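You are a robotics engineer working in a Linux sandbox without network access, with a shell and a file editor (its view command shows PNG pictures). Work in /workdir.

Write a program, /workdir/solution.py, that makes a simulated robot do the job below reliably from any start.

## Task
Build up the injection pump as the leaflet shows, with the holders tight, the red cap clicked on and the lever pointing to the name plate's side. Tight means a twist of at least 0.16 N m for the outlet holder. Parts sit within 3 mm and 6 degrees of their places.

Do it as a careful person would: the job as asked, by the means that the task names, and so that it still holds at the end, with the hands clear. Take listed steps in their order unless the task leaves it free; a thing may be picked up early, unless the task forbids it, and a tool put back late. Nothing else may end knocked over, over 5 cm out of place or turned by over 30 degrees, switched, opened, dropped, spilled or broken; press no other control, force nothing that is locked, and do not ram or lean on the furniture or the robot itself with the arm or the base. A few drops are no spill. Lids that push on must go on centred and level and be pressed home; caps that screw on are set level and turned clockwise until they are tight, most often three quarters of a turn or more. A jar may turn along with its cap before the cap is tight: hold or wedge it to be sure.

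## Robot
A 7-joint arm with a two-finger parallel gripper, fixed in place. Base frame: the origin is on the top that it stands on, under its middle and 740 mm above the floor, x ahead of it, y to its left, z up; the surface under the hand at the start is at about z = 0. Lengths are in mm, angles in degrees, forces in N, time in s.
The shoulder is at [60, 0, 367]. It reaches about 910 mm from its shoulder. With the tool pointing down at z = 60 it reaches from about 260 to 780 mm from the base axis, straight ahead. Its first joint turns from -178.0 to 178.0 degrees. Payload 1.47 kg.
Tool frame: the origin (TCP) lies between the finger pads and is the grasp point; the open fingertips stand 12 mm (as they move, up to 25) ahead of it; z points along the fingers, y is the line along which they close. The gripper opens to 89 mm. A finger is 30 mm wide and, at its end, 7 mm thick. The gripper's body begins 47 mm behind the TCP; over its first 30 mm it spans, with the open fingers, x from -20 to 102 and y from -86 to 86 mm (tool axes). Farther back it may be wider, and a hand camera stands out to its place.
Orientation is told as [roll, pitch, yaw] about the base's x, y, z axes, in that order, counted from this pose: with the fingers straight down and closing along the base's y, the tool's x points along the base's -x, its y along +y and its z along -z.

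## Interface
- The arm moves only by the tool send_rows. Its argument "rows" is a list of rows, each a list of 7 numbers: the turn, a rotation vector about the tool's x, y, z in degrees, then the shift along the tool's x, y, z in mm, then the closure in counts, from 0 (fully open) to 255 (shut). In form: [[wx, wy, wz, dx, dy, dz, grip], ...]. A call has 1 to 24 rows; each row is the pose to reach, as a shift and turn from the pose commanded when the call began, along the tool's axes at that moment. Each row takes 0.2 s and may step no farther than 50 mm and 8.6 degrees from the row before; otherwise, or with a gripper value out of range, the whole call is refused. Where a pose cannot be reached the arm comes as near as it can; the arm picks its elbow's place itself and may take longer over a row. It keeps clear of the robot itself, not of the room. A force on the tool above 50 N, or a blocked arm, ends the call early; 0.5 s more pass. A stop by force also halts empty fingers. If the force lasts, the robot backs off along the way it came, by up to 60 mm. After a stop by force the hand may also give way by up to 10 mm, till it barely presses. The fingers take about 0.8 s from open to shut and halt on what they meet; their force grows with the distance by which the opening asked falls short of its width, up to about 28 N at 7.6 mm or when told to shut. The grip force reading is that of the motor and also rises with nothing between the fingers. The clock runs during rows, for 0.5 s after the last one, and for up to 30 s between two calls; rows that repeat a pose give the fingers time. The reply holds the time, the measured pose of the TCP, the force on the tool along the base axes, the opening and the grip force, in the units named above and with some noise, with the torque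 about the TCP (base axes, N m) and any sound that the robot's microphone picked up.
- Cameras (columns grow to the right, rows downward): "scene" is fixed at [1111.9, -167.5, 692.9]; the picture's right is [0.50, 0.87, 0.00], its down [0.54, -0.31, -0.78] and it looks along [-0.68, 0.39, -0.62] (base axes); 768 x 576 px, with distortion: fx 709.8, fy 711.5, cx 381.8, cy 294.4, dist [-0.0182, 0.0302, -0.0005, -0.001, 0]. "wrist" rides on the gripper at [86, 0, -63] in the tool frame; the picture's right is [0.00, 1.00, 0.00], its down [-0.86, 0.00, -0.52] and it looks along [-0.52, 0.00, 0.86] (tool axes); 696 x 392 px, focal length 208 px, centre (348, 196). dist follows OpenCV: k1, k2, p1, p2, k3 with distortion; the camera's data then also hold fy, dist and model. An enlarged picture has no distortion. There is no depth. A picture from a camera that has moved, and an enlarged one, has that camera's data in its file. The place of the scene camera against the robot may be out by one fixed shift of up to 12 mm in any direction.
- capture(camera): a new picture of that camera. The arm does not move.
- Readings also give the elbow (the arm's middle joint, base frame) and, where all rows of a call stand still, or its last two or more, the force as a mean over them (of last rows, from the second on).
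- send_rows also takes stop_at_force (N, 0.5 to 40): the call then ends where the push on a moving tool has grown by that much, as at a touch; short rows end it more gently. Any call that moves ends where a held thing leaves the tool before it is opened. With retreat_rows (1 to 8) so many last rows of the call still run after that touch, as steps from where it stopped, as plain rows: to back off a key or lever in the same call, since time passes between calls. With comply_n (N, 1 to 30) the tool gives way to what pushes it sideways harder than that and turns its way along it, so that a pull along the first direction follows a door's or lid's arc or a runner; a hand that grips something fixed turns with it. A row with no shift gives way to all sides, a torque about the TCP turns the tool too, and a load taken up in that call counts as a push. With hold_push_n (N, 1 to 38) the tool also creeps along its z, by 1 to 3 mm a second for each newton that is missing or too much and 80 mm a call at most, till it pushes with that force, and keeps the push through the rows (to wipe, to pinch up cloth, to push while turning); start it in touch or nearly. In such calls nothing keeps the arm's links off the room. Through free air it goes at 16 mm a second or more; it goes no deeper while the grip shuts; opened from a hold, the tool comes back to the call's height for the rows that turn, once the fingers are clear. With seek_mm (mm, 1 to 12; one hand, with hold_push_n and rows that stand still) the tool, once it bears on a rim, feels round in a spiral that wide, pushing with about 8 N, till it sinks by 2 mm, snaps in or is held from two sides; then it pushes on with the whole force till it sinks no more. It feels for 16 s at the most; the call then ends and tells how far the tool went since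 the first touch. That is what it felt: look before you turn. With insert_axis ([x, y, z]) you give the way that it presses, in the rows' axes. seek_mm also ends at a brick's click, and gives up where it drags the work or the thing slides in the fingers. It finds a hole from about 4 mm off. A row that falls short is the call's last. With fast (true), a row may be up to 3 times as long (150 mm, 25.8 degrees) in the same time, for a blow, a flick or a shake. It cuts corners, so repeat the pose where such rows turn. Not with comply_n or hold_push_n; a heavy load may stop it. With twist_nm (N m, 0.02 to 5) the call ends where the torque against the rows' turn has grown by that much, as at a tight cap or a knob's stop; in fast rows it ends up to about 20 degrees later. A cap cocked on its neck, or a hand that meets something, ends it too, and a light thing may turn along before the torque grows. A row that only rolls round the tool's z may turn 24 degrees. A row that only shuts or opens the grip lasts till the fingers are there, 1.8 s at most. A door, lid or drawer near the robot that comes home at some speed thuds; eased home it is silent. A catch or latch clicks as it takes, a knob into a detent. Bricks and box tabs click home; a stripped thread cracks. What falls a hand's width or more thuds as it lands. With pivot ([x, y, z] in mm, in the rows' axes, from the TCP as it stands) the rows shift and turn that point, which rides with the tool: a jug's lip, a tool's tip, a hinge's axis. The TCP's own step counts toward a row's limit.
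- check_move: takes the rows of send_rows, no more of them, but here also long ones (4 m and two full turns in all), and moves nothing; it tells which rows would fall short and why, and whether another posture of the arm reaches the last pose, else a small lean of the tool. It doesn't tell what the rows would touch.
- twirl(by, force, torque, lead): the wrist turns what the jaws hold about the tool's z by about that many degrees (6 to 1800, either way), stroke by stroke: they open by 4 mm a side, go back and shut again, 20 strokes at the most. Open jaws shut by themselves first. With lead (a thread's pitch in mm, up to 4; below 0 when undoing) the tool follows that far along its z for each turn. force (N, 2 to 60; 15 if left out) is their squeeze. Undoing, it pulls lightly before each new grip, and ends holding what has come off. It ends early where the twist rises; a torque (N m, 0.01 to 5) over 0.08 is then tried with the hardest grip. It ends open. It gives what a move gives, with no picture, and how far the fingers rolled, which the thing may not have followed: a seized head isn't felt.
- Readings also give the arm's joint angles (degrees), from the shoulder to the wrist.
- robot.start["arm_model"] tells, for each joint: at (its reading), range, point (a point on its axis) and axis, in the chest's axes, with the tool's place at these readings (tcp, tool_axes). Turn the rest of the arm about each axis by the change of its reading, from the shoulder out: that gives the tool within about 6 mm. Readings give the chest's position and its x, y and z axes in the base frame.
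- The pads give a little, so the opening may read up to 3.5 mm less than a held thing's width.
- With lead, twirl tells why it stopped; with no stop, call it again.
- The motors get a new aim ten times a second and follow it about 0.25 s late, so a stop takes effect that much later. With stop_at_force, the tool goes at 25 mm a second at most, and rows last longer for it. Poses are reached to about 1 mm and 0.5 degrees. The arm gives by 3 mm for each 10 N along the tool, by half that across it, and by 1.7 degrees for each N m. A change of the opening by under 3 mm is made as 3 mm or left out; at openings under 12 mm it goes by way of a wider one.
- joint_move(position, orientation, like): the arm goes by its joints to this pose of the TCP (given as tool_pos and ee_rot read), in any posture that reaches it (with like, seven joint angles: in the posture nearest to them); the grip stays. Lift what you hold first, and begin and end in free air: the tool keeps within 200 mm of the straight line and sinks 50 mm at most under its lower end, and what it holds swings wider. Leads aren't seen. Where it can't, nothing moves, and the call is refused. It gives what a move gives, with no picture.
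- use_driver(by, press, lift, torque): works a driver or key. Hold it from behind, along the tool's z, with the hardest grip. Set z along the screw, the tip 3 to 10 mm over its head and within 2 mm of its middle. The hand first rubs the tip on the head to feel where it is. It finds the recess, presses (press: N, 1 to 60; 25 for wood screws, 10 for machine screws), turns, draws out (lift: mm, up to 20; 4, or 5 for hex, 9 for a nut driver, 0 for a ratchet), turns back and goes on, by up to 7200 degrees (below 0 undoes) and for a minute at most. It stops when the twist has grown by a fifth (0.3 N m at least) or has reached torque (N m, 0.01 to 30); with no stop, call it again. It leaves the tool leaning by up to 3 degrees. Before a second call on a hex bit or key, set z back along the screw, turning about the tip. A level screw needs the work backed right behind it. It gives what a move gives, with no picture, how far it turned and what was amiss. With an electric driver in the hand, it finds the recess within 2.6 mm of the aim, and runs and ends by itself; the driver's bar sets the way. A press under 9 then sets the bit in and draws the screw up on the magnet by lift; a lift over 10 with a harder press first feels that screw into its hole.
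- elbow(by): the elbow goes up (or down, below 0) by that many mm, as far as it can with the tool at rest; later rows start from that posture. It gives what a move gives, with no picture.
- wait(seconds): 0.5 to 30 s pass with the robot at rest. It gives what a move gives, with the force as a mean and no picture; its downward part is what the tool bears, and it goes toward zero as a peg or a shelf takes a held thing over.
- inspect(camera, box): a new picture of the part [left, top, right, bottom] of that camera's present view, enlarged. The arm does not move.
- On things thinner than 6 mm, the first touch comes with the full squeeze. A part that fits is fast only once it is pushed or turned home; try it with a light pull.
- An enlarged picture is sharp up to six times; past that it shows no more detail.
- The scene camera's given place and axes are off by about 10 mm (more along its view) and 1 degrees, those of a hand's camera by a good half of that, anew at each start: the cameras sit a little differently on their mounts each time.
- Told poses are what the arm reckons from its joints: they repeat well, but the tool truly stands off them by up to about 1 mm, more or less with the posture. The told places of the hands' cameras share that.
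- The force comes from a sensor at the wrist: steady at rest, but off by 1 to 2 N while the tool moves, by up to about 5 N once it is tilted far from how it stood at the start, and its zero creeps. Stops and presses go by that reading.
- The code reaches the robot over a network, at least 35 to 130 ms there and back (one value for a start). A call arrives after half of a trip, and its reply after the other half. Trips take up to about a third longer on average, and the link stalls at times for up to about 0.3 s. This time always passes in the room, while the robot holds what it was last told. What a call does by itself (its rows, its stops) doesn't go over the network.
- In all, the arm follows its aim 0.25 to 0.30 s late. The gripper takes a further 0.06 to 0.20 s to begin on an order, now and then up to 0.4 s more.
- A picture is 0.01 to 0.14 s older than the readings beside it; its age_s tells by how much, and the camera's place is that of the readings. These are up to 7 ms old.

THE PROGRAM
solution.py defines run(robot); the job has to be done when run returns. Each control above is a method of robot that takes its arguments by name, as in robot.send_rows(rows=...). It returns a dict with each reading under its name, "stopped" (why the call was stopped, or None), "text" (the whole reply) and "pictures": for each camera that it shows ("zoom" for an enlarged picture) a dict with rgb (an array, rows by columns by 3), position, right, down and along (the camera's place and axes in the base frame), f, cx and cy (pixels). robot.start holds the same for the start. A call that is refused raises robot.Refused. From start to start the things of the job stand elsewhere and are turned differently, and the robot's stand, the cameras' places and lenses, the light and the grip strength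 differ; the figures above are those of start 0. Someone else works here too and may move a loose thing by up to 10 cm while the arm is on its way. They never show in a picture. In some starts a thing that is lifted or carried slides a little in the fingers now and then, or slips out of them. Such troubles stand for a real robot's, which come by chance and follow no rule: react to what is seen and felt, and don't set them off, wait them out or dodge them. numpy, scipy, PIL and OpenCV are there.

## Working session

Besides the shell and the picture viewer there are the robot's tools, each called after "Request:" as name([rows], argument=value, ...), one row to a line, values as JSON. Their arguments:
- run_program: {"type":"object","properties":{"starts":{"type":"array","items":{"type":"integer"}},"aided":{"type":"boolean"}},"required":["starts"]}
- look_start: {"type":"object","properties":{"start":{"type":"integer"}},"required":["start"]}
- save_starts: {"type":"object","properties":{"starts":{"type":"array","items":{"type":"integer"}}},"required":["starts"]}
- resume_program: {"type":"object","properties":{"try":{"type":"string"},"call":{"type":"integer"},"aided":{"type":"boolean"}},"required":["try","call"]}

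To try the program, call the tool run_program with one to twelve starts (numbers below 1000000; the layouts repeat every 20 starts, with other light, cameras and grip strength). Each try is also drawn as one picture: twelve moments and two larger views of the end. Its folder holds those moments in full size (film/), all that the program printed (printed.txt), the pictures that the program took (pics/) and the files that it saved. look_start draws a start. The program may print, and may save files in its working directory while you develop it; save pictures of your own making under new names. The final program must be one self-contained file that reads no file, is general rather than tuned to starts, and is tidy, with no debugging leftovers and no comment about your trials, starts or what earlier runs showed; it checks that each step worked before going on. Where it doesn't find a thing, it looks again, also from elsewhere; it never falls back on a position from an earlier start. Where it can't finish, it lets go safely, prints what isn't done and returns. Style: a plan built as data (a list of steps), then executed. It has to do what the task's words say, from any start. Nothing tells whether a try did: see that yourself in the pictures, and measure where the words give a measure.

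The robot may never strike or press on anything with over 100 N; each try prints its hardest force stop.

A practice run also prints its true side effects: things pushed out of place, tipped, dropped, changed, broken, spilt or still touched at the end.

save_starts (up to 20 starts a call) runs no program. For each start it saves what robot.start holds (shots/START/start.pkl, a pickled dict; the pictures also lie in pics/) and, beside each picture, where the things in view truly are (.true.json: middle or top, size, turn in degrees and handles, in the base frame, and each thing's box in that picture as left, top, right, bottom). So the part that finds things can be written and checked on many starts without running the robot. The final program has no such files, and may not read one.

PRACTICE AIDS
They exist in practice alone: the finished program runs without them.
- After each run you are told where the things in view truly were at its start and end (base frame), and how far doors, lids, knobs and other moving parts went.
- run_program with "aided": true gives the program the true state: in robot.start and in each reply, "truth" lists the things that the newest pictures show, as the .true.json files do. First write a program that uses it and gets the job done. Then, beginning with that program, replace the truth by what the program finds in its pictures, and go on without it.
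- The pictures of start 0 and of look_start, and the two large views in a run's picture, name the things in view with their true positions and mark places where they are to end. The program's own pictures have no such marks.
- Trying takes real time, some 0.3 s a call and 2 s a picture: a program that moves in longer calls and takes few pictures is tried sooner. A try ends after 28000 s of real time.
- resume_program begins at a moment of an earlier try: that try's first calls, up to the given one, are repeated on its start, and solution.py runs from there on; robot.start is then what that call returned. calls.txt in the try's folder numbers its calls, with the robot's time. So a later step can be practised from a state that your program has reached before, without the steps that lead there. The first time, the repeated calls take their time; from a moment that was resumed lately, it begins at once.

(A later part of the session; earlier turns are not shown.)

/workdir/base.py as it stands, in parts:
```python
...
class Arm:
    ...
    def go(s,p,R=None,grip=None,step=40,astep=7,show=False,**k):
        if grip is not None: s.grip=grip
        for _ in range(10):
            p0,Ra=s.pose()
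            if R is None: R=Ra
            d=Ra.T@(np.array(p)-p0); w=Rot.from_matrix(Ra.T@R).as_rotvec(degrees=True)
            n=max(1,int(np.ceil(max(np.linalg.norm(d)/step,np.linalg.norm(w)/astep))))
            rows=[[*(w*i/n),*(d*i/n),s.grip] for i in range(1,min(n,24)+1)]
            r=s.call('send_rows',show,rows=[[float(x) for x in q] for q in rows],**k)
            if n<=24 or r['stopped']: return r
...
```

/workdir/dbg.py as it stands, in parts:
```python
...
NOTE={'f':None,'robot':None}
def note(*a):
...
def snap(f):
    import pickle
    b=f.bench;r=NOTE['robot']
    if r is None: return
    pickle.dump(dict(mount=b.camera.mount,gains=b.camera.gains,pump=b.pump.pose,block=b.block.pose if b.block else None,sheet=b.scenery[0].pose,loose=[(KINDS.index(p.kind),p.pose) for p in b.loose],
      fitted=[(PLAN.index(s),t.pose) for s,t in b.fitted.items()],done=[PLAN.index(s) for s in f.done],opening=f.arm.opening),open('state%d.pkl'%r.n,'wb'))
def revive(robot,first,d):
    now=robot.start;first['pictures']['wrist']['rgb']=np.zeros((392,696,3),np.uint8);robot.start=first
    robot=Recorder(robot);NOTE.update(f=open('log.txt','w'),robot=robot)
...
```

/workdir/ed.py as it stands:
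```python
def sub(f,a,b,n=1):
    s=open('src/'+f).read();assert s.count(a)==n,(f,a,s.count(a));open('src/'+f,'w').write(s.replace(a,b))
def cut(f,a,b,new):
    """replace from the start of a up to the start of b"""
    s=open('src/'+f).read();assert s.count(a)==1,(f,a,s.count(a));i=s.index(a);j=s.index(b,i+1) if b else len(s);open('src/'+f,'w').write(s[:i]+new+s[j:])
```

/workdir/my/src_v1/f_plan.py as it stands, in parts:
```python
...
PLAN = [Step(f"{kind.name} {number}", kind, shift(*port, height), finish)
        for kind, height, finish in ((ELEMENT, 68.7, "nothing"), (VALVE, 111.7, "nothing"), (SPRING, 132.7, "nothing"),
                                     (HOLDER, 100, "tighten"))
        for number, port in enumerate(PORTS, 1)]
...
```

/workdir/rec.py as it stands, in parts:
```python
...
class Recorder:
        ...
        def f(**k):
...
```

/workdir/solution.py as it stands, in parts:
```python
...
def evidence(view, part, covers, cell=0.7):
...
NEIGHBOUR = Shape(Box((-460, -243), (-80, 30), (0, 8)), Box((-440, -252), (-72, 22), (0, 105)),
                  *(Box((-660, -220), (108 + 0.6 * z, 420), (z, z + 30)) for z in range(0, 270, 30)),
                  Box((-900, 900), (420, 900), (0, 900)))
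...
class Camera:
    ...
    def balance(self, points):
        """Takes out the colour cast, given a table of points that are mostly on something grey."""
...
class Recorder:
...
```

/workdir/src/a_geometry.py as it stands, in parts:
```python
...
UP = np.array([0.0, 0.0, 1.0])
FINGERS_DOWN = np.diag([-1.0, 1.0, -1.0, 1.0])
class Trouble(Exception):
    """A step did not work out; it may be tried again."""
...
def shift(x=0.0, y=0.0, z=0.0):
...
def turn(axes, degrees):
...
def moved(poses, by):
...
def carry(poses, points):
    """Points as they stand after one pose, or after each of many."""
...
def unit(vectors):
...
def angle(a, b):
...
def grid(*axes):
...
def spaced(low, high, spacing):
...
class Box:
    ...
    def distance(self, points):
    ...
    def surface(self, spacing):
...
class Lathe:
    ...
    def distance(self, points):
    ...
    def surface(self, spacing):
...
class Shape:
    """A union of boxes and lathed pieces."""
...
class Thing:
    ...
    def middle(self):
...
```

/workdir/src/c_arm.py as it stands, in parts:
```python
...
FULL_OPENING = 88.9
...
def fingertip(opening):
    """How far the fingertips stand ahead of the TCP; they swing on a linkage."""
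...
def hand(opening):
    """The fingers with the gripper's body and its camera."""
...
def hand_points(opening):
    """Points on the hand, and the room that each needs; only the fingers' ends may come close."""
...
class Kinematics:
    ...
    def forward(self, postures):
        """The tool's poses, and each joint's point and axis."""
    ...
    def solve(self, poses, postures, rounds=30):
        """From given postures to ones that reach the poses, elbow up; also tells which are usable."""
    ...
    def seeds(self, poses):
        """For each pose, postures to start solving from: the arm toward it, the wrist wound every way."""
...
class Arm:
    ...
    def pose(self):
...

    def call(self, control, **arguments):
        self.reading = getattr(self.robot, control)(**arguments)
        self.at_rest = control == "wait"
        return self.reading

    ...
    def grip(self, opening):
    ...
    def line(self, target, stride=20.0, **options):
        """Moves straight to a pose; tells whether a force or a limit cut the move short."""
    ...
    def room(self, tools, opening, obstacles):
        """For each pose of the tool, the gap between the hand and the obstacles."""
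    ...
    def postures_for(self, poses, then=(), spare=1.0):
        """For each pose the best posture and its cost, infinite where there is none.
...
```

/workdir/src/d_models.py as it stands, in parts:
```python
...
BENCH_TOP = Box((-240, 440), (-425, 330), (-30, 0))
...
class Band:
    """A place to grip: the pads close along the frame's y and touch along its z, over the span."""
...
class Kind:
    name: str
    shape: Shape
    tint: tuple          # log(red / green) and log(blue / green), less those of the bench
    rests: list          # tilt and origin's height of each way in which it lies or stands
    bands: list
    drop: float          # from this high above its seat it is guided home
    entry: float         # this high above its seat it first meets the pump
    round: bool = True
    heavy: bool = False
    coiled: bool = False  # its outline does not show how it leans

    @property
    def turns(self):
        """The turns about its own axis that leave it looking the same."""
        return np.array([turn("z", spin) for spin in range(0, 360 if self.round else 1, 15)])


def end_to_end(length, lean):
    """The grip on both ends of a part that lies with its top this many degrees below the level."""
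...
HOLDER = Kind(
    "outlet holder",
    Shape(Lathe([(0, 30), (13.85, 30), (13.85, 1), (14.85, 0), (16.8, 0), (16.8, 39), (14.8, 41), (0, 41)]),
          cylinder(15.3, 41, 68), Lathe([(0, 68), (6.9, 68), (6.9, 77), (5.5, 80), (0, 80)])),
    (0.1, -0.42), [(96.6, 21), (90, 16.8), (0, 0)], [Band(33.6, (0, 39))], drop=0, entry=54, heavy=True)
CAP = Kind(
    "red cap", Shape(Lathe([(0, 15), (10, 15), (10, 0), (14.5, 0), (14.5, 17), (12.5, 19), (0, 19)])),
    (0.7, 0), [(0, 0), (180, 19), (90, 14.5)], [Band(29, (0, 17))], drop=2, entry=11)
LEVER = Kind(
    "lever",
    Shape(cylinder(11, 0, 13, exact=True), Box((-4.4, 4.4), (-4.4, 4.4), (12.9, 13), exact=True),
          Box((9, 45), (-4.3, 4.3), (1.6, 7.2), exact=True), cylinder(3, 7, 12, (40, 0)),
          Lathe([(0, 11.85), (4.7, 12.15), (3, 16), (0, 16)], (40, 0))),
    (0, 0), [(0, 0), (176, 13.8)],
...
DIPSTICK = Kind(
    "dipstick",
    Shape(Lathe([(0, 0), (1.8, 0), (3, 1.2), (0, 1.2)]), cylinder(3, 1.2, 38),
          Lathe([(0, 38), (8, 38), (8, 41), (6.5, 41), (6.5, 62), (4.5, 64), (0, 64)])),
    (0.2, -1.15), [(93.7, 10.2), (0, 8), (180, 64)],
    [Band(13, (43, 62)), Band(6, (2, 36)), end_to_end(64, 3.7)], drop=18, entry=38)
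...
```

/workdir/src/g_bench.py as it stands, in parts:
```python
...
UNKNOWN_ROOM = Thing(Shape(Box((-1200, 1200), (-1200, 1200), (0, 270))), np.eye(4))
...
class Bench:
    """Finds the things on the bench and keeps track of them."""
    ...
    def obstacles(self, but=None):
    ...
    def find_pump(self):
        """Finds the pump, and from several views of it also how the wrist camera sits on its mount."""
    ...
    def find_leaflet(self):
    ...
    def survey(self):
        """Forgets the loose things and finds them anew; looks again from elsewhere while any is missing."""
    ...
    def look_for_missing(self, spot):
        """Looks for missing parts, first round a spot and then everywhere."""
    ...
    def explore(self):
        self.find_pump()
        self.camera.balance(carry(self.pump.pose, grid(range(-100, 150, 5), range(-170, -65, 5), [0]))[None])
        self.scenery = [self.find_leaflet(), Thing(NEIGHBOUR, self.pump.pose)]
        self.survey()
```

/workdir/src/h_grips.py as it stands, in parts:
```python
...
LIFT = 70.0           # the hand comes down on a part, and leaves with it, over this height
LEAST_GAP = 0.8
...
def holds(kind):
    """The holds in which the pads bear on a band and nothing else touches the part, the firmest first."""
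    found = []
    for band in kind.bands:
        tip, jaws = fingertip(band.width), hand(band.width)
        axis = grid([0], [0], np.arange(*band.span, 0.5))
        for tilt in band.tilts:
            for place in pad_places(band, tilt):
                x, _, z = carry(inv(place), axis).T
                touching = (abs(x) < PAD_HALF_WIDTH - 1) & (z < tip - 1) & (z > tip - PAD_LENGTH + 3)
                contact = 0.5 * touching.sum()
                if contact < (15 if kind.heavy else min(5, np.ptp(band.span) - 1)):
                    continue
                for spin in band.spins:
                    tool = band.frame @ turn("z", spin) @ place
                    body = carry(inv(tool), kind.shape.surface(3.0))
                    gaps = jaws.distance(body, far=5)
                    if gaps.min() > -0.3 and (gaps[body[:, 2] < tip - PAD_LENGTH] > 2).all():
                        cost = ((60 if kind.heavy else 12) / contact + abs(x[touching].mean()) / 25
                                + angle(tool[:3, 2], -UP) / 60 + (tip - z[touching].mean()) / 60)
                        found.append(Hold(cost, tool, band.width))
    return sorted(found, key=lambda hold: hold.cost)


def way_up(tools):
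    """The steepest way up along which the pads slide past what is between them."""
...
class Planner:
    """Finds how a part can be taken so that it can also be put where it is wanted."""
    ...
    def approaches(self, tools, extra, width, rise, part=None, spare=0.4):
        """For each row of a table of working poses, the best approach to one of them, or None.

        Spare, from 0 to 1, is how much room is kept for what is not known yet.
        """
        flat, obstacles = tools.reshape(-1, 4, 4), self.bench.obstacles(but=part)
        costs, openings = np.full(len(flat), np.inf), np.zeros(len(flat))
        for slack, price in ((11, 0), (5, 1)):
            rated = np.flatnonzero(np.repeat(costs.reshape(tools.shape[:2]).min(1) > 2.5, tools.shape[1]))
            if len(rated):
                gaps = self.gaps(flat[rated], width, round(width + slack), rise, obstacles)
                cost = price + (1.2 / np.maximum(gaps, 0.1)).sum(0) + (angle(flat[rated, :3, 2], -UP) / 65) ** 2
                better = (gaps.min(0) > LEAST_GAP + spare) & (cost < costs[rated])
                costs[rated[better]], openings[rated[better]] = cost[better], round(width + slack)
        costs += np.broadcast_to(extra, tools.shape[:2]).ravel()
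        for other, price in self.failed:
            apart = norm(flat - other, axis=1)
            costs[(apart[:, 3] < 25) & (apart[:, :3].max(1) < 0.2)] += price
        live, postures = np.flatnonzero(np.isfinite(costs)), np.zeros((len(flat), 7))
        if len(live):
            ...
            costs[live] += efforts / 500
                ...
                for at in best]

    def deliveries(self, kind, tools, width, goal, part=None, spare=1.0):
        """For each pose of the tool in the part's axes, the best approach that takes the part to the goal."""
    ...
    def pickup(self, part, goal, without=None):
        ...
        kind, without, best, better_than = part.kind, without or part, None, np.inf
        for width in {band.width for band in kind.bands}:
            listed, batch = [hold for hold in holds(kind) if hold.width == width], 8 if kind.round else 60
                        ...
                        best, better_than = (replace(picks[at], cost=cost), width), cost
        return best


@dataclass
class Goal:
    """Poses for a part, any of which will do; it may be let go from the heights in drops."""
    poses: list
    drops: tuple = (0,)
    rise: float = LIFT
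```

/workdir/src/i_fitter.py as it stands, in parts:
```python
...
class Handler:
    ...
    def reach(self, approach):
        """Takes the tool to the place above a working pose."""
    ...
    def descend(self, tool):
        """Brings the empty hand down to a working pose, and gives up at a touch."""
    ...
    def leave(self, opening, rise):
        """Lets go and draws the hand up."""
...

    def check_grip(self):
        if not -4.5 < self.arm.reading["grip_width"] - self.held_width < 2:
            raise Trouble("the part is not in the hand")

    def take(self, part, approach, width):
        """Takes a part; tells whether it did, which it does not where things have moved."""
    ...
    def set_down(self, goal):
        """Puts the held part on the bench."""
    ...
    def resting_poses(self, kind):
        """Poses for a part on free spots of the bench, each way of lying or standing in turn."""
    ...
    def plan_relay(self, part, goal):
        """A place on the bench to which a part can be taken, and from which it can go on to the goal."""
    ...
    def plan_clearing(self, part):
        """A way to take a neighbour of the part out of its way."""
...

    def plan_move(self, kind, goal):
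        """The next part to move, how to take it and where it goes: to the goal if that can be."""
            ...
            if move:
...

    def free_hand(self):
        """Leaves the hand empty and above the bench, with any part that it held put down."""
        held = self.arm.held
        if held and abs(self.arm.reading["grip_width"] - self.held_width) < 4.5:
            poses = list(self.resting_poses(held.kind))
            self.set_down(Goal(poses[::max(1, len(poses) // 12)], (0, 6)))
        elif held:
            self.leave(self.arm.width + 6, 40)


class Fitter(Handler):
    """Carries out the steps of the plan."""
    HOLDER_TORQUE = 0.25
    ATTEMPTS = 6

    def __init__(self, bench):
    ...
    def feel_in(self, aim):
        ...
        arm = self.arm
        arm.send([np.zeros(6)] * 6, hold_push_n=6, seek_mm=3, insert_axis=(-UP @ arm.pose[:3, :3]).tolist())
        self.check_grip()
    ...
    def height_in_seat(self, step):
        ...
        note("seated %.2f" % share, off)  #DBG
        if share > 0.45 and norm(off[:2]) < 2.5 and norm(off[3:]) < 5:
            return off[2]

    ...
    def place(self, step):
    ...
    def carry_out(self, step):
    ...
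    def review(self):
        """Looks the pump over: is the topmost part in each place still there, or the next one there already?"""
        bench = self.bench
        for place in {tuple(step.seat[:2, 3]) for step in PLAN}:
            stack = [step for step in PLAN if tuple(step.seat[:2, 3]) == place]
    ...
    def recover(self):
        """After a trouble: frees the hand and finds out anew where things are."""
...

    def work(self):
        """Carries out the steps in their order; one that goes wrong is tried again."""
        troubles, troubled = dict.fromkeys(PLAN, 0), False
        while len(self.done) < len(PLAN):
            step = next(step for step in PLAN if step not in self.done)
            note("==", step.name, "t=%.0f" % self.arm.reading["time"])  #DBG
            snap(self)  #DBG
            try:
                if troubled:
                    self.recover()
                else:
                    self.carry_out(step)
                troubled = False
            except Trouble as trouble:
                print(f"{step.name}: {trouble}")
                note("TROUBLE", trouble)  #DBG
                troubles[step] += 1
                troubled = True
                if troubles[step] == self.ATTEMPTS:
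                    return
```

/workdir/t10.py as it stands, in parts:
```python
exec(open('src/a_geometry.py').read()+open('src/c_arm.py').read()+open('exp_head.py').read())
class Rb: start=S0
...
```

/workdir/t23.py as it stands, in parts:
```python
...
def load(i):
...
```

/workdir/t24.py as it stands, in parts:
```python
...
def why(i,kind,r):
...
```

View /workdir/my/a.png

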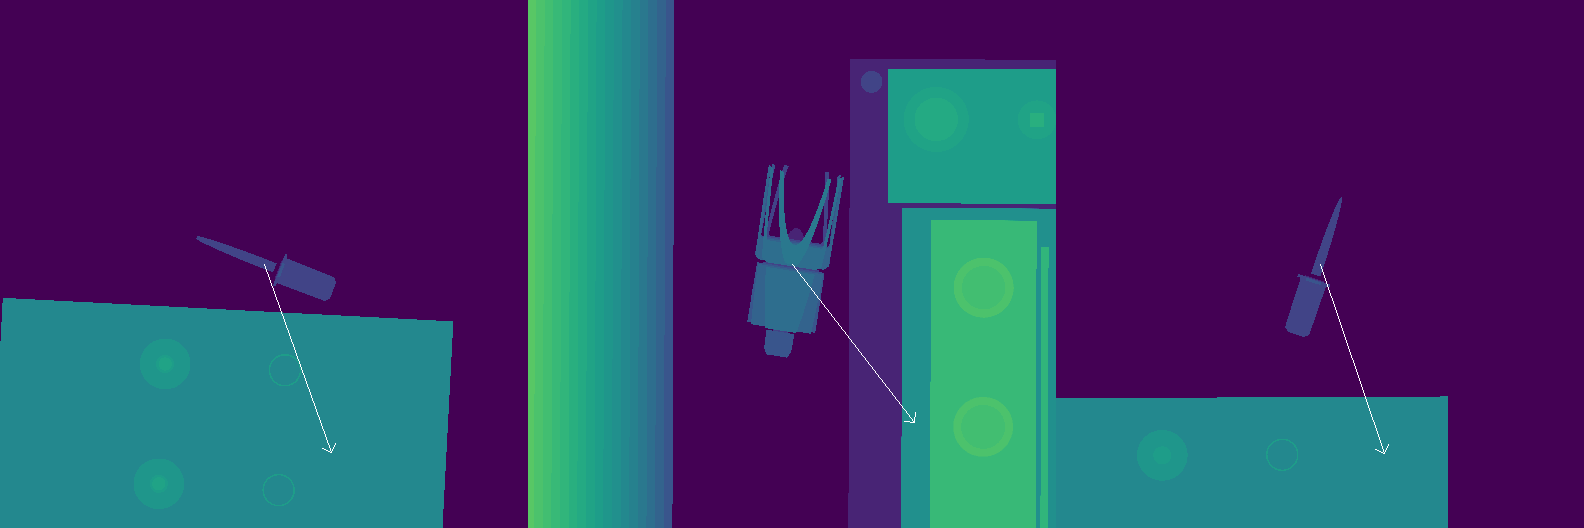

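```bash
cd /workdir; cat > t37.py <<'E'
from t24 import *
why(5,HOLDER,580);why(2,DIPSTICK,809)
b=load(5);pl=Planner(b);part=[p for p in b.loose if p.kind is HOLDER and norm(p.middle[:2])>570][0]
H=holds(HOLDER);T=(part.pose@HOLDER.turns@np.array([h.tool for h in H])[:,None]).reshape(-1,4,4)
corners=np.vstack([Shape(p).corners for p in hand(39).pieces]);ok=(carry(T,corners)[...,2].min(1)>1)&(T[:,2,2]<.1);T=T[ok];g=b.arm.room(T,39,b.obstacles(part));I=np.argsort(-g)[:3]
for i in I:
    pts,need=hand_points(39);d=distance(b.obstacles(part),carry(T[i],pts))-need;print(g[i],T[i][:3,2],pts[d.argmin()],carry(inv(b.pump.pose)@T[i],pts[d.argmin()][None]))
E
python t37.py | cut -c1-700
```

```text
== 5 outlet holder [458.59 355.36  16.29] [67.73 80.09 16.71]
 w34 th30: table 24 room 0 ik 0/0; w34 th45: table 33 room 0 ik 0/0; w34 th60: table 62 room 0 ik 0/0; w34 th75: table 172 room 0 ik 0/0; w34 th90: table 256 room 0 ik 0/0; w34 th105: table 210 room 0 ik 0/0; w34 th120: table 58 room 0 ik 0/0; w34 th135: table 52 room 0 ik 0/0; w34 th150: table 16 room 0 ik 0/0; w34 th165: table 30 room 0 ik 0/0;
== 2 dipstick [761.8  272.06   8.11] [372.14 -53.82   7.63]
 w64 th92: table 94 room 0 ik 0/0; w64 th93: table 196 room 8 ik 0/8; w64 th94: table 214 room 2 ik 0/2;
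 w13 th30: table 8 room 0 ik 0/0; w13 th45: table 3 room 0 ik 0/0; w13 th60: table 6 room 0 ik 0/0; w13 th75: table 9 room 0 ik 0/0; w13 th90: table 10 room 0 ik 0/0; w13 th105: table 24 room 0 ik 0/0; w13 th120: table 10 room 0 ik 0/0;
 w6 th30: table 34 room 0 ik 0/0; w6 th45: table 15 room 0 ik 0/0; w6 th60: table 58 room 0 ik 0/0; w6 th75: table 58 room 8 ik 0/8; w6 th90: table 64 room 14 ik 0/14; w6 th105: table 42 room 12 ik 0/12; w6 th120: table 47 room 13 ik 0/13; w6 th135: table 13 room 0 ik 0/0; w6 th150: table 15 room 0 ik 0/0;
-4.5965675238711015 [-0.44 -0.16 -0.89] [ 12.    70.38 -37.71] [[113.7  156.77  58.04]]
-4.5965675238711015 [-0.44 -0.16 -0.89] [-12.   -70.38 -37.71] [[113.7  156.77  58.04]]
-4.985011978941486 [-0.19 -0.22 -0.96] [ 12.    70.38 -37.71] [[104.96 159.38  61.63]]
```

```bash
cd /workdir; cat > t38.py <<'E'
from t23 import *
b=load(2);a=b.arm;K=a.kinematics;part=[p for p in b.loose if p.kind is DIPSTICK][0];c=part.middle;bear=np.degrees(np.arctan2(c[1],c[0]-60));print(bear,K.low,K.high)
for spin in (0,90,180):
  out=[]
  for lean in range(0,40,3):
    T=shift(c[0],c[1],4)@turn('z',bear)@turn('y',-lean)@turn('z',spin)@FINGERS_DOWN@shift(z=-fingertip(70))
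    q,ok=K.solve(np.repeat(T[None],9,0),K.seeds(T[None])[0],60);e=norm(K.forward(q)[0][:,:3,3]-T[:3,3],axis=1);i=np.argmax(ok+0.-e/1e3);p,cst=a.postures_for(moved(T[None],70*UP),[T[None]],.4)
    out.append('%d:%s e%.0f J4 %.0f %s'%(lean,'ok' if ok[i] else 'no',e[i],q[i,3],'P' if np.isfinite(cst[0]) else ''))
  print(spin,' | '.join(out))
print(q[i])
E
python t38.py | cut -c1-700
```

```text
21.189460308794427 [-163. -106.  -75.    5. -139.  -70. -162.] [163. 108.  75. 173. 139. 153. 162.]
0 0:no e31 J4 27  | 3:no e21 J4 18  | 6:no e9 J4 15  | 9:no e0 J4 31  | 12:no e0 J4 45  | 15:ok e0 J4 52 P | 18:ok e0 J4 58 P | 21:ok e0 J4 63 P | 24:ok e0 J4 67 P | 27:ok e0 J4 70 P | 30:ok e0 J4 73 P | 33:ok e0 J4 76 P | 36:ok e0 J4 78 P | 39:ok e0 J4 80 P
90 0:no e31 J4 19  | 3:no e20 J4 18  | 6:no e9 J4 16  | 9:ok e0 J4 34 P | 12:ok e0 J4 47 P | 15:ok e0 J4 55 P | 18:ok e0 J4 61 P | 21:ok e0 J4 66 P | 24:ok e0 J4 70 P | 27:ok e0 J4 74 P | 30:ok e0 J4 76 P | 33:ok e0 J4 78 P | 36:ok e0 J4 80 P | 39:ok e0 J4 82 P
180 0:no e32 J4 18  | 3:no e21 J4 19  | 6:no e9 J4 15  | 9:ok e0 J4 33 P | 12:ok e0 J4 47 P | 15:ok e0 J4 55 P | 18:ok e0 J4 61 P | 21:ok e0 J4 66 P | 24:ok e0 J4 70 P | 27:ok e0 J4 73 P | 30:ok e0 J4 76 P | 33:ok e0 J4 79 P | 36:ok e0 J4 81 P | 39:ok e0 J4 82 P
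[21.2  68.75  0.04 82.07  0.01 -9.79  0.02]
```

```bash
cd /workdir; python - <<'E'
from ed import *
sub('d_models.py','[Band(33.6, (0, 39))], drop=0','[Band(33.6, (0, 39)), end_to_end(80, 6.6)],\n    drop=0')
h='h_grips.py'
sub(h,'if contact < (15 if kind.heavy else min(5, np.ptp(band.span) - 1)):','if contact < min(15 if kind.heavy else 5, np.ptp(band.span) - 1):')
sub(h,'''            if len(rated):
                gaps = self.gaps(flat[rated], width, round(width + slack), rise, obstacles)''','''            opening = min(round(width + slack), int(FULL_OPENING))
            if len(rated):
                gaps = self.gaps(flat[rated], width, opening, rise, obstacles)''')
sub(h,'cost[better], round(width + slack)','cost[better], opening')
sub(h,'for slack, price in ((11, 0), (5, 1)):','for slack, price in ((11, 0), (5, 1)) if width else ((0, 0),):')
sub(h,'for width in {band.width for band in kind.bands}:','for width in (band.width for band in kind.bands):')
sub(h,'''        return best


@dataclass
class Goal''','''        return best

    def strokes(self, part):
        """Shifts that slide a part to a more open place without rolling it, the best first."""
        axis, body = part.pose[:3, 2], carry(part.pose, part.shape.surface())
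        lying = abs(axis[2]) < 0.9
        ways = [turn("z", spin)[:3, :3] @ (unit(axis * (1, 1, 0)) if lying else (1, 0, 0))
                for spin in range(0, 360, 180 if lying else 45)]
        rated = []
        for stroke in (length * way for way in ways for length in (40, 70, 100)):
            path = body + np.linspace(0, 1, 9)[:, None, None] * stroke
            gaps = distance(self.bench.obstacles(but=part), path + 2 * UP, far=60).min(1)
            on_bench = BENCH_TOP.distance(carry(inv(self.bench.pump.pose), path[-1] * (1, 1, 0)) - 15 * UP).max() < -14
            if on_bench and gaps.min() > min(gaps[0], 2) - 1:
                rated.append((gaps[-1] - abs(norm((part.middle + stroke)[:2]) - 480) / 8, stroke))
        return [stroke for _, stroke in sorted(rated, key=lambda pair: -pair[0])]

    def drag(self, part):
        """An approach that puts the shut fingertips on a part, and the stroke that they can draw it by."""
        body, obstacles = carry(part.pose, part.shape.surface(2.0)), self.bench.obstacles(but=part)
        cores = carry(part.pose, grid([0], [0], np.array([0.5, 0.1, 0.9]) * part.shape.high[2]))
        tops = [(*core[:2], body[norm((body - core)[:, :2], axis=1) < 8, 2].max()) for core in cores]
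        leans = [turn("ZYZ", (bearing, lean, spin - bearing)) for lean in (0, 12, 24) for spin in range(0, 360, 30)
                 for bearing in range(0, 360 if lean else 1, 45)]
        tools = np.array([shift(*top) @ lean @ FINGERS_DOWN @ shift(z=-fingertip(0)) for top in tops for lean in leans])
        for stroke in self.strokes(part):
            usable = tools
            for share in (1, 0.5, 0):
                if len(usable):
                    usable = usable[self.arm.room(moved(usable, share * stroke - 5 * UP), 0, obstacles) > 1.5]
            if len(usable):
                usable = usable[np.isfinite(self.arm.postures_for(usable, [moved(usable, stroke)])[1])]
            approach, = self.approaches(usable[None], 0, 0, LIFT, part) if len(usable) else [None]
            if approach:
                return approach, stroke


@dataclass
class Goal''')
i='i_fitter.py'
cut(i,'    def plan_move(','    def free_hand(','''    def plan_move(self, parts, goal):
        """The next part to move, how to take it and where it goes: to the goal if that can be."""
        for part in parts:
            pickup = self.planner.pickup(part, goal)
            if pickup:
                return part, pickup, goal
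        for part in parts:
            move = self.plan_relay(part, goal) or self.plan_clearing(part)
            if move:
                return move

    def draw_out(self, parts):
        """Slides one of the parts, which cannot be gripped where they are, to a more open place."""
        arm = self.arm
        for part in parts:
            plan = self.planner.drag(part)
            if plan:
                approach, stroke = plan
                note("drag", part.kind.name, part.middle.round(), stroke.round(), approach.tool[:3, 3] - part.middle, approach.tool[:3, 2])  #DBG
                arm.grip(0)
                self.reach(approach)
                self.descend(moved(approach.tool, 10 * UP))
                arm.line(moved(approach.tool, -8 * UP), 2, stop_at_force=3)
                note("touch", arm.pose[:3, 3] - approach.tool[:3, 3], arm.reading["contact_force"])  #DBG
                arm.line(moved(arm.pose, stroke), 4, hold_push_n=4, insert_axis=arm.downward)
                note("dragged", arm.pose[:3, 3] - approach.tool[:3, 3], arm.reading["contact_force"], arm.reading["stopped"])  #DBG
                self.leave(0, LIFT)
                arm.grip(FULL_OPENING / 2)
                self.bench.loose.remove(part)
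                return self.bench.look_for_missing(part.middle + stroke / 2)
        raise Trouble(f"the {parts[0].kind.name} cannot be gripped where it is")

    def fetch(self, kind, goal):
        """Ends with a part of this kind in the hand, held so that it can be taken to the goal."""
        for _ in range(8):
            parts = [part for part in self.bench.loose if part.kind is kind]
            if not parts:
                raise Trouble(f"no {kind.name} is to be seen")
            move = self.plan_move(sorted(parts, key=lambda part: abs(norm(part.middle[:2]) - 480)), goal)
            if not move:
                self.draw_out(parts)
                continue
            part, pickup, stop = move
            note("take", part.kind.name, part.middle.round(), "direct" if stop is goal else "RELAY", "cost %.1f tilt %.0f/%.0f w%.0f" % (pickup[0].cost, angle(pickup[0].tool[:3, 2], -UP), angle(pickup[0].tool[:3, 2], -part.pose[:3, 2]), pickup[1]))  #DBG
            if self.take(part, *pickup):
                if stop is goal:
                    return
                self.set_down(stop)
        raise Trouble(f"the {kind.name} could not be taken")

''')
sub(i,'insert_axis=(-UP @ arm.pose[:3, :3]).tolist())','insert_axis=arm.downward)')
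sub('c_arm.py','''    def call(self''','''    @property
    def downward(self):
        """Straight down, in the tool's axes."""
        return (-UP @ self.pose[:3, :3]).tolist()

    def call(self''')
E
cat > t26.py <<'E'
from t23 import *
for i in map(int,sys.argv[1:]):
    b=load(i);f=Fitter(b);a=b.arm;out=[]
    for step in PLAN:
        k=step.kind;goal=Goal([b.pump.pose@step.seat],sorted({0,k.drop/2,k.drop}),k.entry+22);t=time.time();parts=sorted([p for p in b.loose if p.kind is k],key=lambda p:abs(norm(p.middle[:2])-480))
        if k in (HOLDER,LEVER,DIPSTICK) and parts:
          for n in range(4):
            m=f.plan_move(parts,goal)
            if not m:
                d=f.planner.drag(parts[0]);out.append('DRAG %s %.0fs'%(d and (d[1].round(),(d[0].tool[:3,3]-parts[0].middle).round(),d[0].tool[:3,2]),time.time()-t))
                if not d: b.loose.remove(parts[0]);break
                parts[0].pose=moved(parts[0].pose,d[1]);continue
            part,(ap,w),stop=m
            out.append('%s%s %.1f %.0f/%.0f w%.0f %.0fs'%('' if stop is goal else 'RELAY ',part.kind.name[-6:],ap.cost,angle(ap.tool[:3,2],-UP),angle(ap.tool[:3,2],-part.pose[:3,2]),w,time.time()-t))
            if stop is goal: b.loose.remove(part);break
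            part.pose=stop.poses[0]
        elif parts: b.loose.remove(parts[0])
        b.fitted[step]=Thing(k.shape,goal.poses[0],k)
    print(i,' | '.join(out),flush=True)
E
export OMP_NUM_THREADS=1; (timeout 550 python t26.py 2 16 > my/o1 2>&1 & timeout 550 python t26.py 5 > my/o2 2>&1; wait); cat my/o1 my/o2 | cut -c1-600
```

```text
2 holder 9.1 26/75 w34 7s | holder 7.1 22/75 w34 11s | holder 6.8 36/60 w34 15s | lever 4.7 15/15 w22 4s | DRAG None 33s
16 holder 7.2 36/60 w34 15s | holder 7.6 22/75 w34 12s | holder 7.1 36/60 w34 12s | lever 5.2 15/15 w22 3s | RELAY pstick 7.8 10/93 w64 23s | pstick 8.4 49/45 w13 36s
5 holder 7.2 36/60 w34 16s | holder 7.5 22/75 w34 13s | DRAG (array([-69.,  11.,   0.]), array([ 0.,  5., 42.]), array([-0.  , -0.21, -0.98])) 96s | DRAG (array([-39.,   6.,   0.]), array([35., -1., 45.]), array([-0.15, -0.15, -0.98])) 189s | DRAG (array([39., -6.,  0.]), array([ 0.,  0., 42.]), array([ 0.,  0., -1.])) 275s | DRAG (array([-39.,   6.,   0.]), array([35., -1., 45.]), array([-0.15, -0.15, -0.98])) 370s | lever 6.1 15/15 w22 3s | pstick 8.5 33/60 w13 13s
```

```bash
cd /workdir; cat > t37.py <<'E'
from t24 import *
def worst(b,part,T,w,n=3):
    corners=np.vstack([Shape(p).corners for p in hand(w).pieces]);ok=(carry(T,corners)[...,2].min(1)>1)&(T[:,2,2]<.1);T=T[ok];g=b.arm.room(T,w,b.obstacles(part));I=np.argsort(-g)[:n]
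    for i in I:
        pts,need=hand_points(w);d=distance(b.obstacles(part),carry(T[i],pts))-need;print('%.1f'%g[i],T[i][:3,2],pts[d.argmin()],carry(inv(b.pump.pose)@T[i],pts[d.argmin()][None]),np.isfinite(b.arm.postures_for(moved(T[i:i+1],70*UP),[T[i:i+1]])[1]))
b=load(5);part=[p for p in b.loose if p.kind is HOLDER and norm(p.middle[:2])>570][0];print((inv(b.pump.pose)@b.scenery[0].pose)[:3])
H=[h for h in holds(HOLDER) if h.width>70];print(len(H));worst(b,part,(part.pose@HOLDER.turns@np.array([h.tool for h in H])[:,None]).reshape(-1,4,4),85)
b=load(2);b.loose=[p for p in b.loose if p.kind is DIPSTICK];part=b.loose[0];print(Planner(b).strokes(part))
leans=[turn("ZYZ", (bearing, lean, spin - bearing)) for lean in (12, 24) for spin in range(0, 360, 30) for bearing in (160,200,240)]
for z in (4,10,20):
    top=carry(part.pose,np.array([[0,0,z]]))[0]+(0,0,-2);worst(b,part,np.array([shift(*top)@l@FINGERS_DOWN@shift(z=-fingertip(0)) for l in leans]),0)
E
python t37.py | cut -c1-300
```

```text
[[  1.     0.    -0.   118.56]
 [  0.     0.52  -0.86 128.39]
 [  0.     0.86   0.52  10.99]]
264
7.7 [-0.03 -0.34 -0.94] [ 15.   -49.5   13.92] [[114.27  48.65  26.18]] [ True]
6.7 [-0.06 -0.33 -0.94] [-60.  19. -88.] [[ 66.   165.52  94.56]] [ True]
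6.3 [-0.06 -0.34 -0.94] [ 15.   -49.5   13.92] [[112.72  47.27  25.29]] [ True]
[array([36.3 , 93.18,  0.  ]), array([25.41, 65.23,  0.  ]), array([14.52, 37.27,  0.  ])]
8.7 [ 0.1   0.18 -0.98] [ 15.     7.   -16.44] [[363.12 -28.11  47.13]] [False]
8.7 [ 0.1   0.18 -0.98] [-15.    -7.   -16.44] [[363.12 -28.11  47.13]] [False]
4.7 [ 0.2   0.07 -0.98] [-12.   -19.   -15.44] [[362.7  -11.56  45.46]] [False]
6.8 [ 0.1   0.18 -0.98] [ 15.     7.   -16.44] [[360.93 -33.68  46.77]] [False]
6.8 [ 0.1   0.18 -0.98] [-15.    -7.   -16.44] [[360.93 -33.68  46.77]] [False]
2.8 [ 0.2   0.07 -0.98] [-12.   -19.   -15.44] [[360.51 -17.13  45.09]] [ True]
3.6 [ 0.1   0.18 -0.98] [ 15.     7.   -16.44] [[357.28 -42.97  46.16]] [False]
3.6 [ 0.1   0.18 -0.98] [-15.    -7.   -16.44] [[357.28 -42.97  46.16]] [False]
-0.1 [ 0.2   0.35 -0.91] [-15.    -7.   -16.44] [[353.23 -49.94  43.22]] [ True]
```

```bash
cd /workdir; python - <<'E'
from ed import *
sub('h_grips.py','''for lean in (0, 12, 24) for spin in range(0, 360, 30)
                 for bearing in range(0, 360 if lean else 1, 45)]''','''for lean in (0, 12, 18, 25)
                 for spin in range(0, 360, 30) for bearing in range(0, 360 if lean else 1, 30)]''')
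E
cat > t39.py <<'E'
from t23 import *
b=load(5);b.loose=[p for p in b.loose if p.kind is HOLDER and norm(p.middle[:2])>570 or p.kind in (LEVER,CAP,DIPSTICK)];part=[p for p in b.loose if p.kind is HOLDER][0];f=Fitter(b);pl=f.planner
for s in PLAN[:9]: b.fitted[s]=Thing(s.kind.shape,b.pump.pose@s.seat,s.kind)
H=[h for h in holds(HOLDER) if h.width>70];T=np.array([h.tool for h in H]);w=H[0].width
P=pl.approaches(part.pose@HOLDER.turns@T[:,None],0,w,LIFT,part);live=[i for i,p in enumerate(P) if p];print(len(live))
g=pl.gaps((part.pose@HOLDER.turns@T[:,None]).reshape(-1,4,4),w,85,LIFT,b.obstacles(part));print((g>.8).sum(1),g[:,np.argsort(-g[1])[:3]].T)
if live:
    pose=next(f.resting_poses(HOLDER));print([d and d.cost for d in pl.deliveries(HOLDER,T[live],w,Goal([pose]),part)])
E
export OMP_NUM_THREADS=1; (timeout 550 python t26.py 2 > my/o1 2>&1 & python t39.py > my/o2 2>&1; wait); cat my/o1 my/o2 | cut -c1-600
```

```text
2 holder 9.1 26/75 w34 7s | holder 7.1 22/75 w34 11s | holder 6.8 36/60 w34 15s | lever 4.7 15/15 w22 4s | DRAG None 36s
0
[1401    0    0    0    0    0    0] [[  0.     0.     0.     0.     0.     0.     0.  ]
 [-92.97   0.     0.     0.     0.     0.     0.  ]
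 [-69.85   0.     0.     0.     0.     0.     0.  ]]
```

```bash
cd /workdir; cat > t39.py <<'E'
from t23 import *
b=load(2);b.loose=[p for p in b.loose if p.kind is DIPSTICK];part=b.loose[0];pl=Planner(b);a=b.arm;K=a.kinematics
for z in (2,6,15):
  top=carry(part.pose,np.array([[0,0,z]]))[0]+(0,0,3)
  for lean in (12,15,18,21,25):
    T=np.array([shift(*top)@turn("ZYZ", (bearing, lean, spin - bearing))@FINGERS_DOWN@shift(z=-fingertip(0)) for spin in range(0,360,15) for bearing in range(150,271,15)])
    g=a.room(moved(T,-5*UP),0,b.obstacles(part));ok=np.isfinite(a.postures_for(T,[],0.)[1]);ok2=np.isfinite(a.postures_for(T,[moved(T,(14,37,0))],0.)[1])
    print(z,lean,'room',(g>1.5).sum(),'ik',ok.sum(),ok2.sum(),'best %.1f %.1f'%(g[ok].max(initial=-99),g[ok2].max(initial=-99)),end=' | ')
  print()
E
python t39.py
```

```text
2 12 room 68 ik 0 0 best -99.0 -99.0 | 2 15 room 52 ik 94 0 best 6.0 -99.0 | 2 18 room 32 ik 141 0 best 7.3 -99.0 | 2 21 room 26 ik 144 46 best 6.2 0.9 | 2 25 room 15 ik 188 96 best 5.3 1.3 | 
6 12 room 56 ik 44 0 best 4.7 -99.0 | 6 15 room 34 ik 94 0 best 4.8 -99.0 | 6 18 room 26 ik 142 0 best 6.0 -99.0 | 6 21 room 22 ik 144 70 best 5.1 1.9 | 6 25 room 14 ik 190 105 best 4.0 -0.0 | 
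15 12 room 22 ik 93 0 best 3.3 -99.0 | 15 15 room 16 ik 142 0 best 4.2 -99.0 | 15 18 room 14 ik 142 45 best 3.2 -1.5 | 15 21 room 12 ik 190 94 best 5.4 -1.0 | 15 25 room 6 ik 192 141 best 1.2 -0.2 | 
```

```bash
cd /workdir; python - <<'E'
from ed import *
h='h_grips.py'
sub(h,'for lean in (0, 12, 18, 25)','for lean in (0, 12, 17, 22, 28)')
sub(h,'for spin in range(0, 360, 30) for bearing in range(0, 360 if lean else 1, 30)]','for spin in range(0, 360, 20) for bearing in range(0, 360 if lean else 1, 30)]')
sub(h,'for length in (40, 70, 100)):','for length in (20, 40, 70, 110, 160, 210)):')
sub(h,'np.linspace(0, 1, 9)[:, None, None] * stroke','spaced(0, 1, 10 / norm(stroke))[:, None, None] * stroke')
sub(h,'''            gaps = distance(self.bench.obstacles(but=part), path + 2 * UP, far=60).min(1)
''','''            gaps = distance(obstacles, path + 2 * UP, far=50).min(1)
            headroom = distance(obstacles, part.middle + stroke + 70 * UP, far=90)
''')
sub(h,'rated.append((gaps[-1] - abs(norm((part.middle + stroke)[:2]) - 480) / 8, stroke))','rated.append((gaps[-1] + headroom - norm(stroke) / 15 - abs(norm(path[-1, 0, :2]) - 480) / 8, stroke))')
sub(h,'''        lying = abs(axis[2]) < 0.9
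''','''        lying, obstacles = abs(axis[2]) < 0.9, self.bench.obstacles(but=part)
''')
sub(h,'''            for share in (1, 0.5, 0):
''','''            for share in spaced(0, 1, 40 / norm(stroke)):
''')
sub(h,'[moved(usable, stroke)])[1])]','[moved(usable, stroke)], 0)[1])]')
sub('i_fitter.py','for _ in range(8):\n            parts','for _ in range(10):\n            parts')
E
sed -i 's/for n in range(4)/for n in range(6)/' t26.py
export OMP_NUM_THREADS=1; (timeout 570 python t26.py 2 > my/o1 2>&1 & timeout 570 python t26.py 5 > my/o2 2>&1; wait); cat my/o1 my/o2 | cut -c1-900
```

```text
2 holder 9.1 26/75 w34 6s | holder 7.1 22/75 w34 10s | holder 6.8 36/60 w34 13s | lever 4.7 15/15 w22 3s | DRAG (array([ 7., 19.,  0.]), array([ 5., 16., 28.]), array([ 0.19,  0.32, -0.93])) 32s | DRAG (array([ 7., 19.,  0.]), array([ 1., 19., 28.]), array([ 0.32,  0.19, -0.93])) 78s | DRAG (array([ 7., 19.,  0.]), array([-8., -5., 30.]), array([ 0.32,  0.19, -0.93])) 131s | DRAG (array([15., 37.,  0.]), array([-10.,  -6.,  29.]), array([ 0.41,  0.23, -0.88])) 186s | DRAG (array([ -7., -19.,   0.]), array([-17., -28.,  28.]), array([ 0.32,  0.19, -0.93])) 250s | DRAG (array([ 7., 19.,  0.]), array([-10.,  -6.,  29.]), array([ 0.41,  0.23, -0.88])) 313s
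5 holder 7.2 36/60 w34 14s | holder 7.5 22/75 w34 12s | DRAG (array([-69.,  11.,   0.]), array([ 3.,  4., 42.]), array([-0.1 , -0.18, -0.98])) 92s | DRAG (array([-158.,   25.,    0.]), array([29., -1., 45.]), array([ 0.1 , -0.18, -0.98])) 184s | holder 8.3 6/90 w34 193s | lever 6.1 15/15 w22 3s | pstick 8.5 33/60 w13 13s
```

```bash
cd /workdir; cat > t39.py <<'E'
from t23 import *
b=load(2);b.loose=[p for p in b.loose if p.kind is DIPSTICK];part=b.loose[0];f=Fitter(b);pl=f.planner;a=b.arm;P0=part.pose
for d in (20,40,60,100):
    part.pose=moved(P0,d*np.array([.363,.932,0]));out=[]
    for w in (64.4,6,13):
        H=[h for h in holds(DIPSTICK) if h.width==w];T=(part.pose@DIPSTICK.turns@np.array([h.tool for h in H])[:,None]).reshape(-1,4,4)
        g=pl.gaps(T,w,round(w+5),LIFT,b.obstacles(part)).min(0);I=np.flatnonzero(g>1.2)
        if len(I)>500: I=np.random.choice(I,500,False)
        ok=np.isfinite(a.postures_for(moved(T[I],LIFT*way_up(T[I])),[T[I]],.4)[1]) if len(I) else np.zeros(0,bool)
        out.append('w%.0f room %d (max lean out %.0f) ik %d'%(w,len(I),np.degrees(np.arcsin((T[I,:3,2]@unit(part.middle*(1,1,0))).max(initial=0))),ok.sum()))
    print(d,round(norm(part.middle[:2])),out)
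E
timeout 500 python t39.py
```

```text
20 822 ['w64 room 53 (max lean out 4) ik 0', 'w6 room 72 (max lean out 12) ik 0', 'w13 room 0 (max lean out 0) ik 0']
40 836 ['w64 room 132 (max lean out 15) ik 0', 'w6 room 125 (max lean out 12) ik 0', 'w13 room 0 (max lean out 0) ik 0']
60 849 ['w64 room 263 (max lean out 15) ik 0', 'w6 room 153 (max lean out 13) ik 0', 'w13 room 0 (max lean out 0) ik 0']
100 878 ['w64 room 388 (max lean out 24) ik 0', 'w6 room 217 (max lean out 23) ik 0', 'w13 room 34 (max lean out 0) ik 0']
```

```bash
cd /workdir; python - <<'E'
from ed import *
h='h_grips.py'
cut(h,'    def strokes(','    def drag(','''    def strokes(self, part):
        """Shifts that slide a part to a more open and handier place with little rolling, the best first."""
        axis, body = part.pose[:3, 2], carry(part.pose, part.shape.surface())
        lying, obstacles, rated = abs(axis[2]) < 0.9, self.bench.obstacles(but=part), []
        for spin, length in grid(range(0, 360, 10), (40, 70, 110, 160, 210)):
            stroke = length * turn("z", spin)[:3, :3] @ (unit(axis * (1, 1, 0)) if lying else (1, 0, 0))
            rolling = abs(np.sin(np.radians(spin))) if lying else 0
            if rolling > 0.4:
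                continue
            path = body + spaced(0, 1, 10 / length)[:, None, None] * stroke
            gaps = distance(obstacles, path + 2 * UP, far=50).min(1)
            headroom = distance(obstacles, part.middle + stroke + 70 * UP, far=90)
            stretch = max(abs(norm((part.middle + stroke)[:2]) - 480) - 200, 0)
            on_bench = BENCH_TOP.distance(carry(inv(self.bench.pump.pose), path[-1] * (1, 1, 0)) - 15 * UP).max() < -14
            if on_bench and gaps.min() > min(gaps[0], 2) - 1:
                rated.append((gaps[-1] + headroom - stretch - length * (0.07 + 0.5 * rolling), stroke))
        return [stroke for _, stroke in sorted(rated, key=lambda pair: -pair[0])[:12]]

''')
E
cat > t39.py <<'E'
from t23 import *
for i,kind,r in ((2,DIPSTICK,809),(5,HOLDER,580)):
    b=load(i);part=min([p for p in b.loose if p.kind is kind],key=lambda p:abs(norm(p.middle[:2])-r));b.loose=[part]+[p for p in b.loose if i==5 and p.kind in (LEVER,CAP,DIPSTICK)];f=Fitter(b);pl=f.planner
    for s in PLAN[:11]: b.fitted[s]=Thing(s.kind.shape,b.pump.pose@s.seat,s.kind)
    t=time.time();print([s[:2].round().tolist() for s in pl.strokes(part)]);d=pl.drag(part);print(d and (d[1].round(),(d[0].tool[:3,3]-part.middle).round(),d[0].tool[:3,:3].T,d[0].cost),time.time()-t)
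E
timeout 500 python t39.py
```

```text
[[-4.0, -160.0], [-5.0, -210.0], [-2.0, -110.0], [-2.0, -70.0], [-1.0, -40.0], [26.0, 30.0], [21.0, 34.0], [36.0, 60.0], [15.0, 37.0], [25.0, 65.0], [8.0, 39.0], [1.0, 40.0]]
(array([  -4., -160.,    0.]), array([ 6., 18., 28.]), array([[ 0.99, -0.02,  0.15],
       [ 0.02, -0.97, -0.25],
       [ 0.15,  0.25, -0.96]]), np.float64(1.4372269353066072)) 2.251561164855957
[[-69.0, 11.0], [-38.0, 13.0], [-39.0, 6.0], [-109.0, 17.0], [-35.0, 19.0], [-207.0, 33.0], [-40.0, -1.0], [39.0, 8.0], [69.0, 13.0], [-158.0, 25.0], [-66.0, 23.0], [-70.0, -1.0]]
(array([-69.,  11.,   0.]), array([ 3.,  4., 42.]), array([[ 0.77, -0.64,  0.04],
       [-0.63, -0.75,  0.2 ],
       [-0.1 , -0.18, -0.98]]), np.float64(1.1061702808284128)) 3.4568538665771484
```

```bash
cd /workdir; python - <<'E'
from ed import *
h='h_grips.py'
cut(h,'    def strokes(','    def drag(','''    def strokes(self, part):
        """Shifts that slide a part, with little rolling, to where it can be gripped; the best first."""
        axis, body = part.pose[:3, 2], carry(part.pose, part.shape.surface())
        lying, obstacles, rated = abs(axis[2]) < 0.9, self.bench.obstacles(but=part), []
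        listed = [hold for hold in holds(part.kind) if hold.width == part.kind.bands[0].width]
        tools = (part.pose @ part.kind.turns @ np.array([hold.tool for hold in listed[::7]])[:, None]).reshape(-1, 4, 4)
        tools = tools[self.gaps(tools, listed[0].width, listed[0].width, LIFT, [])[0] > LEAST_GAP]
        for spin, length in grid(range(0, 360, 10 if lying else 30), (40, 70, 110, 160, 210)):
            stroke = length * turn("z", spin)[:3, :3] @ (unit(axis * (1, 1, 0)) if lying else (1, 0, 0))
            rolling = abs(np.sin(np.radians(spin))) if lying else 0
            path = body + spaced(0, 1, 10 / length)[:, None, None] * stroke
            on_bench = BENCH_TOP.distance(carry(inv(self.bench.pump.pose), path[-1] * (1, 1, 0)) - 15 * UP).max() < -14
            gaps = distance(obstacles, path + 2 * UP).min(1)
            if rolling < 0.4 and on_bench and gaps.min() > min(gaps[0], 2) - 1:
                pick, = self.approaches(moved(tools, stroke)[None], 0, listed[0].width, LIFT, part, spare=1)
                if pick:
                    rated.append((pick.cost - gaps[-1] / 15 + length * (0.005 + 0.04 * rolling), stroke))
        return [stroke for _, stroke in sorted(rated, key=lambda pair: pair[0])]

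''')
E
timeout 500 python t39.py
```

```text
[[-2.0, -110.0], [-4.0, -160.0], [-5.0, -210.0]]
(array([  -2., -110.,    0.]), array([ 6., 18., 28.]), array([[ 0.99, -0.02,  0.15],
       [ 0.02, -0.97, -0.25],
       [ 0.15,  0.25, -0.96]]), np.float64(1.4372269353066072)) 4.483478546142578
[[-207.0, 33.0], [110.0, 2.0], [108.0, 21.0], [-210.0, -3.0]]
(array([-207.,   33.,    0.]), array([ 4.,  3., 42.]), array([[ 0.76, -0.65, -0.07],
       [-0.63, -0.76,  0.2 ],
       [-0.18, -0.1 , -0.98]]), np.float64(1.1478184574375647)) 8.41811227798462
```

```bash
cd /workdir; python - <<'E'
from ed import *
i='i_fitter.py'
cut(i,'    def free_hand(','class Fitter','''    def free_hand(self):
        """Leaves the hand empty and above the bench, with any part that it held put down."""
        arm = self.arm
        if arm.held and self.grips_well():
            poses = list(self.resting_poses(arm.held.kind))
            try:
                return self.set_down(Goal(poses[::max(1, len(poses) // 12)], (0, 6)))
            except Trouble:
                if self.grips_well():
                    arm.line(moved(arm.pose, -arm.pose[2, 3] * UP), 8, stop_at_force=5)
        if arm.held:
            self.leave(arm.width + 8, 50)


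''')
sub(i,'''    def check_grip(self):
        if not -4.5 < self.arm.reading["grip_width"] - self.held_width < 2:
''','''    def grips_well(self):
        return -4.5 < self.arm.reading["grip_width"] - self.held_width < 2

    def check_grip(self):
        if not self.grips_well():
''')
sub(i,'''        if share > 0.45 and norm(off[:2]) < 2.5 and norm(off[3:]) < 5:
''','''        coloured = evidence(view, Thing(kind.shape, pose, kind), covers).colour > 0.15
        if not coloured: note("not coloured")  #DBG
        if share > 0.45 and coloured and norm(off[:2]) < 2.5 and norm(off[3:]) < 5:
''')
sub(i,'for place in {tuple(step.seat[:2, 3]) for step in PLAN}:','for place in sorted({tuple(step.seat[:2, 3]) for step in PLAN}):')
cut(i,'    def work(',None,'''    def work(self):
        """Carries out the steps in their order; one that goes wrong is tried again."""
        troubles, troubled = dict.fromkeys(PLAN, 0), False
        while len(self.done) < len(PLAN) and max(troubles.values()) < self.ATTEMPTS:
            step = next(step for step in PLAN if step not in self.done)
            try:
                if not self.bench.block:
                    self.bench.explore()
                elif troubled:
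                    self.recover()
                note("==", step.name, "t=%.0f" % self.arm.reading["time"])  #DBG
                snap(self)  #DBG
                if troubled and step is not next(step for step in PLAN if step not in self.done):
                    troubled = False
                    continue
                troubled = False
                self.carry_out(step)
                if len(self.done) == len(PLAN):
                    self.review()
            except (Trouble, self.arm.robot.Refused) as trouble:
                print(f"{step.name}: {trouble}")
                note("TROUBLE", trouble)  #DBG
                troubles[step] += 1
                troubled = True
''')
cut(i,'    def work(',None,'''    def next_step(self):
        return next((step for step in PLAN if step not in self.done), None)

    def work(self):
        """Carries out the steps in their order; one that goes wrong is tried again."""
        troubles, troubled = dict.fromkeys(PLAN, 0), False
        while (step := self.next_step()) and troubles[step] < self.ATTEMPTS:
            try:
                if not self.bench.block:
                    self.bench.explore()
                elif troubled:
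                    self.recover()
                else:
                    note("==", step.name, "t=%.0f" % self.arm.reading["time"])  #DBG
                    snap(self)  #DBG
                    self.carry_out(step)
                if not self.next_step():
                    self.review()
                troubled = False
            except (Trouble, self.arm.robot.Refused) as trouble:
                print(f"{step.name}: {trouble}")
                note("TROUBLE", trouble)  #DBG
                troubles[step] += 1
                troubled = True


def run(robot):
    fitter = Fitter(Bench(robot))
    fitter.work()
    fitter.free_hand()
    undone = [step.name for step in PLAN if step not in fitter.done]
    print(f"Not done: {', '.join(undone)}." if undone else "The pump is built up.")
''')
sub('g_bench.py','''        self.find_pump()
        self.camera.balance(carry(self.pump.pose, grid(range(-100, 150, 5), range(-170, -65, 5), [0]))[None])
        self.scenery = [self.find_leaflet(), Thing(NEIGHBOUR, self.pump.pose)]
        self.survey()''','''        """Finds whatever has not been found yet."""
        if not self.pump:
            self.find_pump()
            self.camera.balance(carry(self.pump.pose, grid(range(-100, 150, 5), range(-170, -65, 5), [0]))[None])
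        if UNKNOWN_ROOM in self.scenery:
            self.scenery = [self.find_leaflet(), Thing(NEIGHBOUR, self.pump.pose)]
        self.survey()''')
s=open('dbg.py').read()
s=s.replace("open('state%d.pkl'%r.n,'wb'))","open('state%d.pkl'%r.n,'wb'))\n    import os,shutil\n    if not os.path.exists('bench.pkl'): shutil.copy('state%d.pkl'%r.n,'bench.pkl');note('loose',len(b.loose))")
open('dbg.py','w').write(s)
open('exp.py','w').write("_run=run\ndef run(robot):\n    robot=Recorder(robot);NOTE.update(f=open('log.txt','w'),robot=robot)\n    _run(robot)\n")
E
sh build.sh; python -m pyflakes solution.py 2>/dev/null | head; ls bench.pkl log.txt 2>&1 | head -2; df -h /workdir | tail -1
```

```text
ls: cannot access 'bench.pkl': No such file or directory
ls: cannot access 'log.txt': No such file or directory
/dev/vda        252G  3.3G   78G   4% /
```

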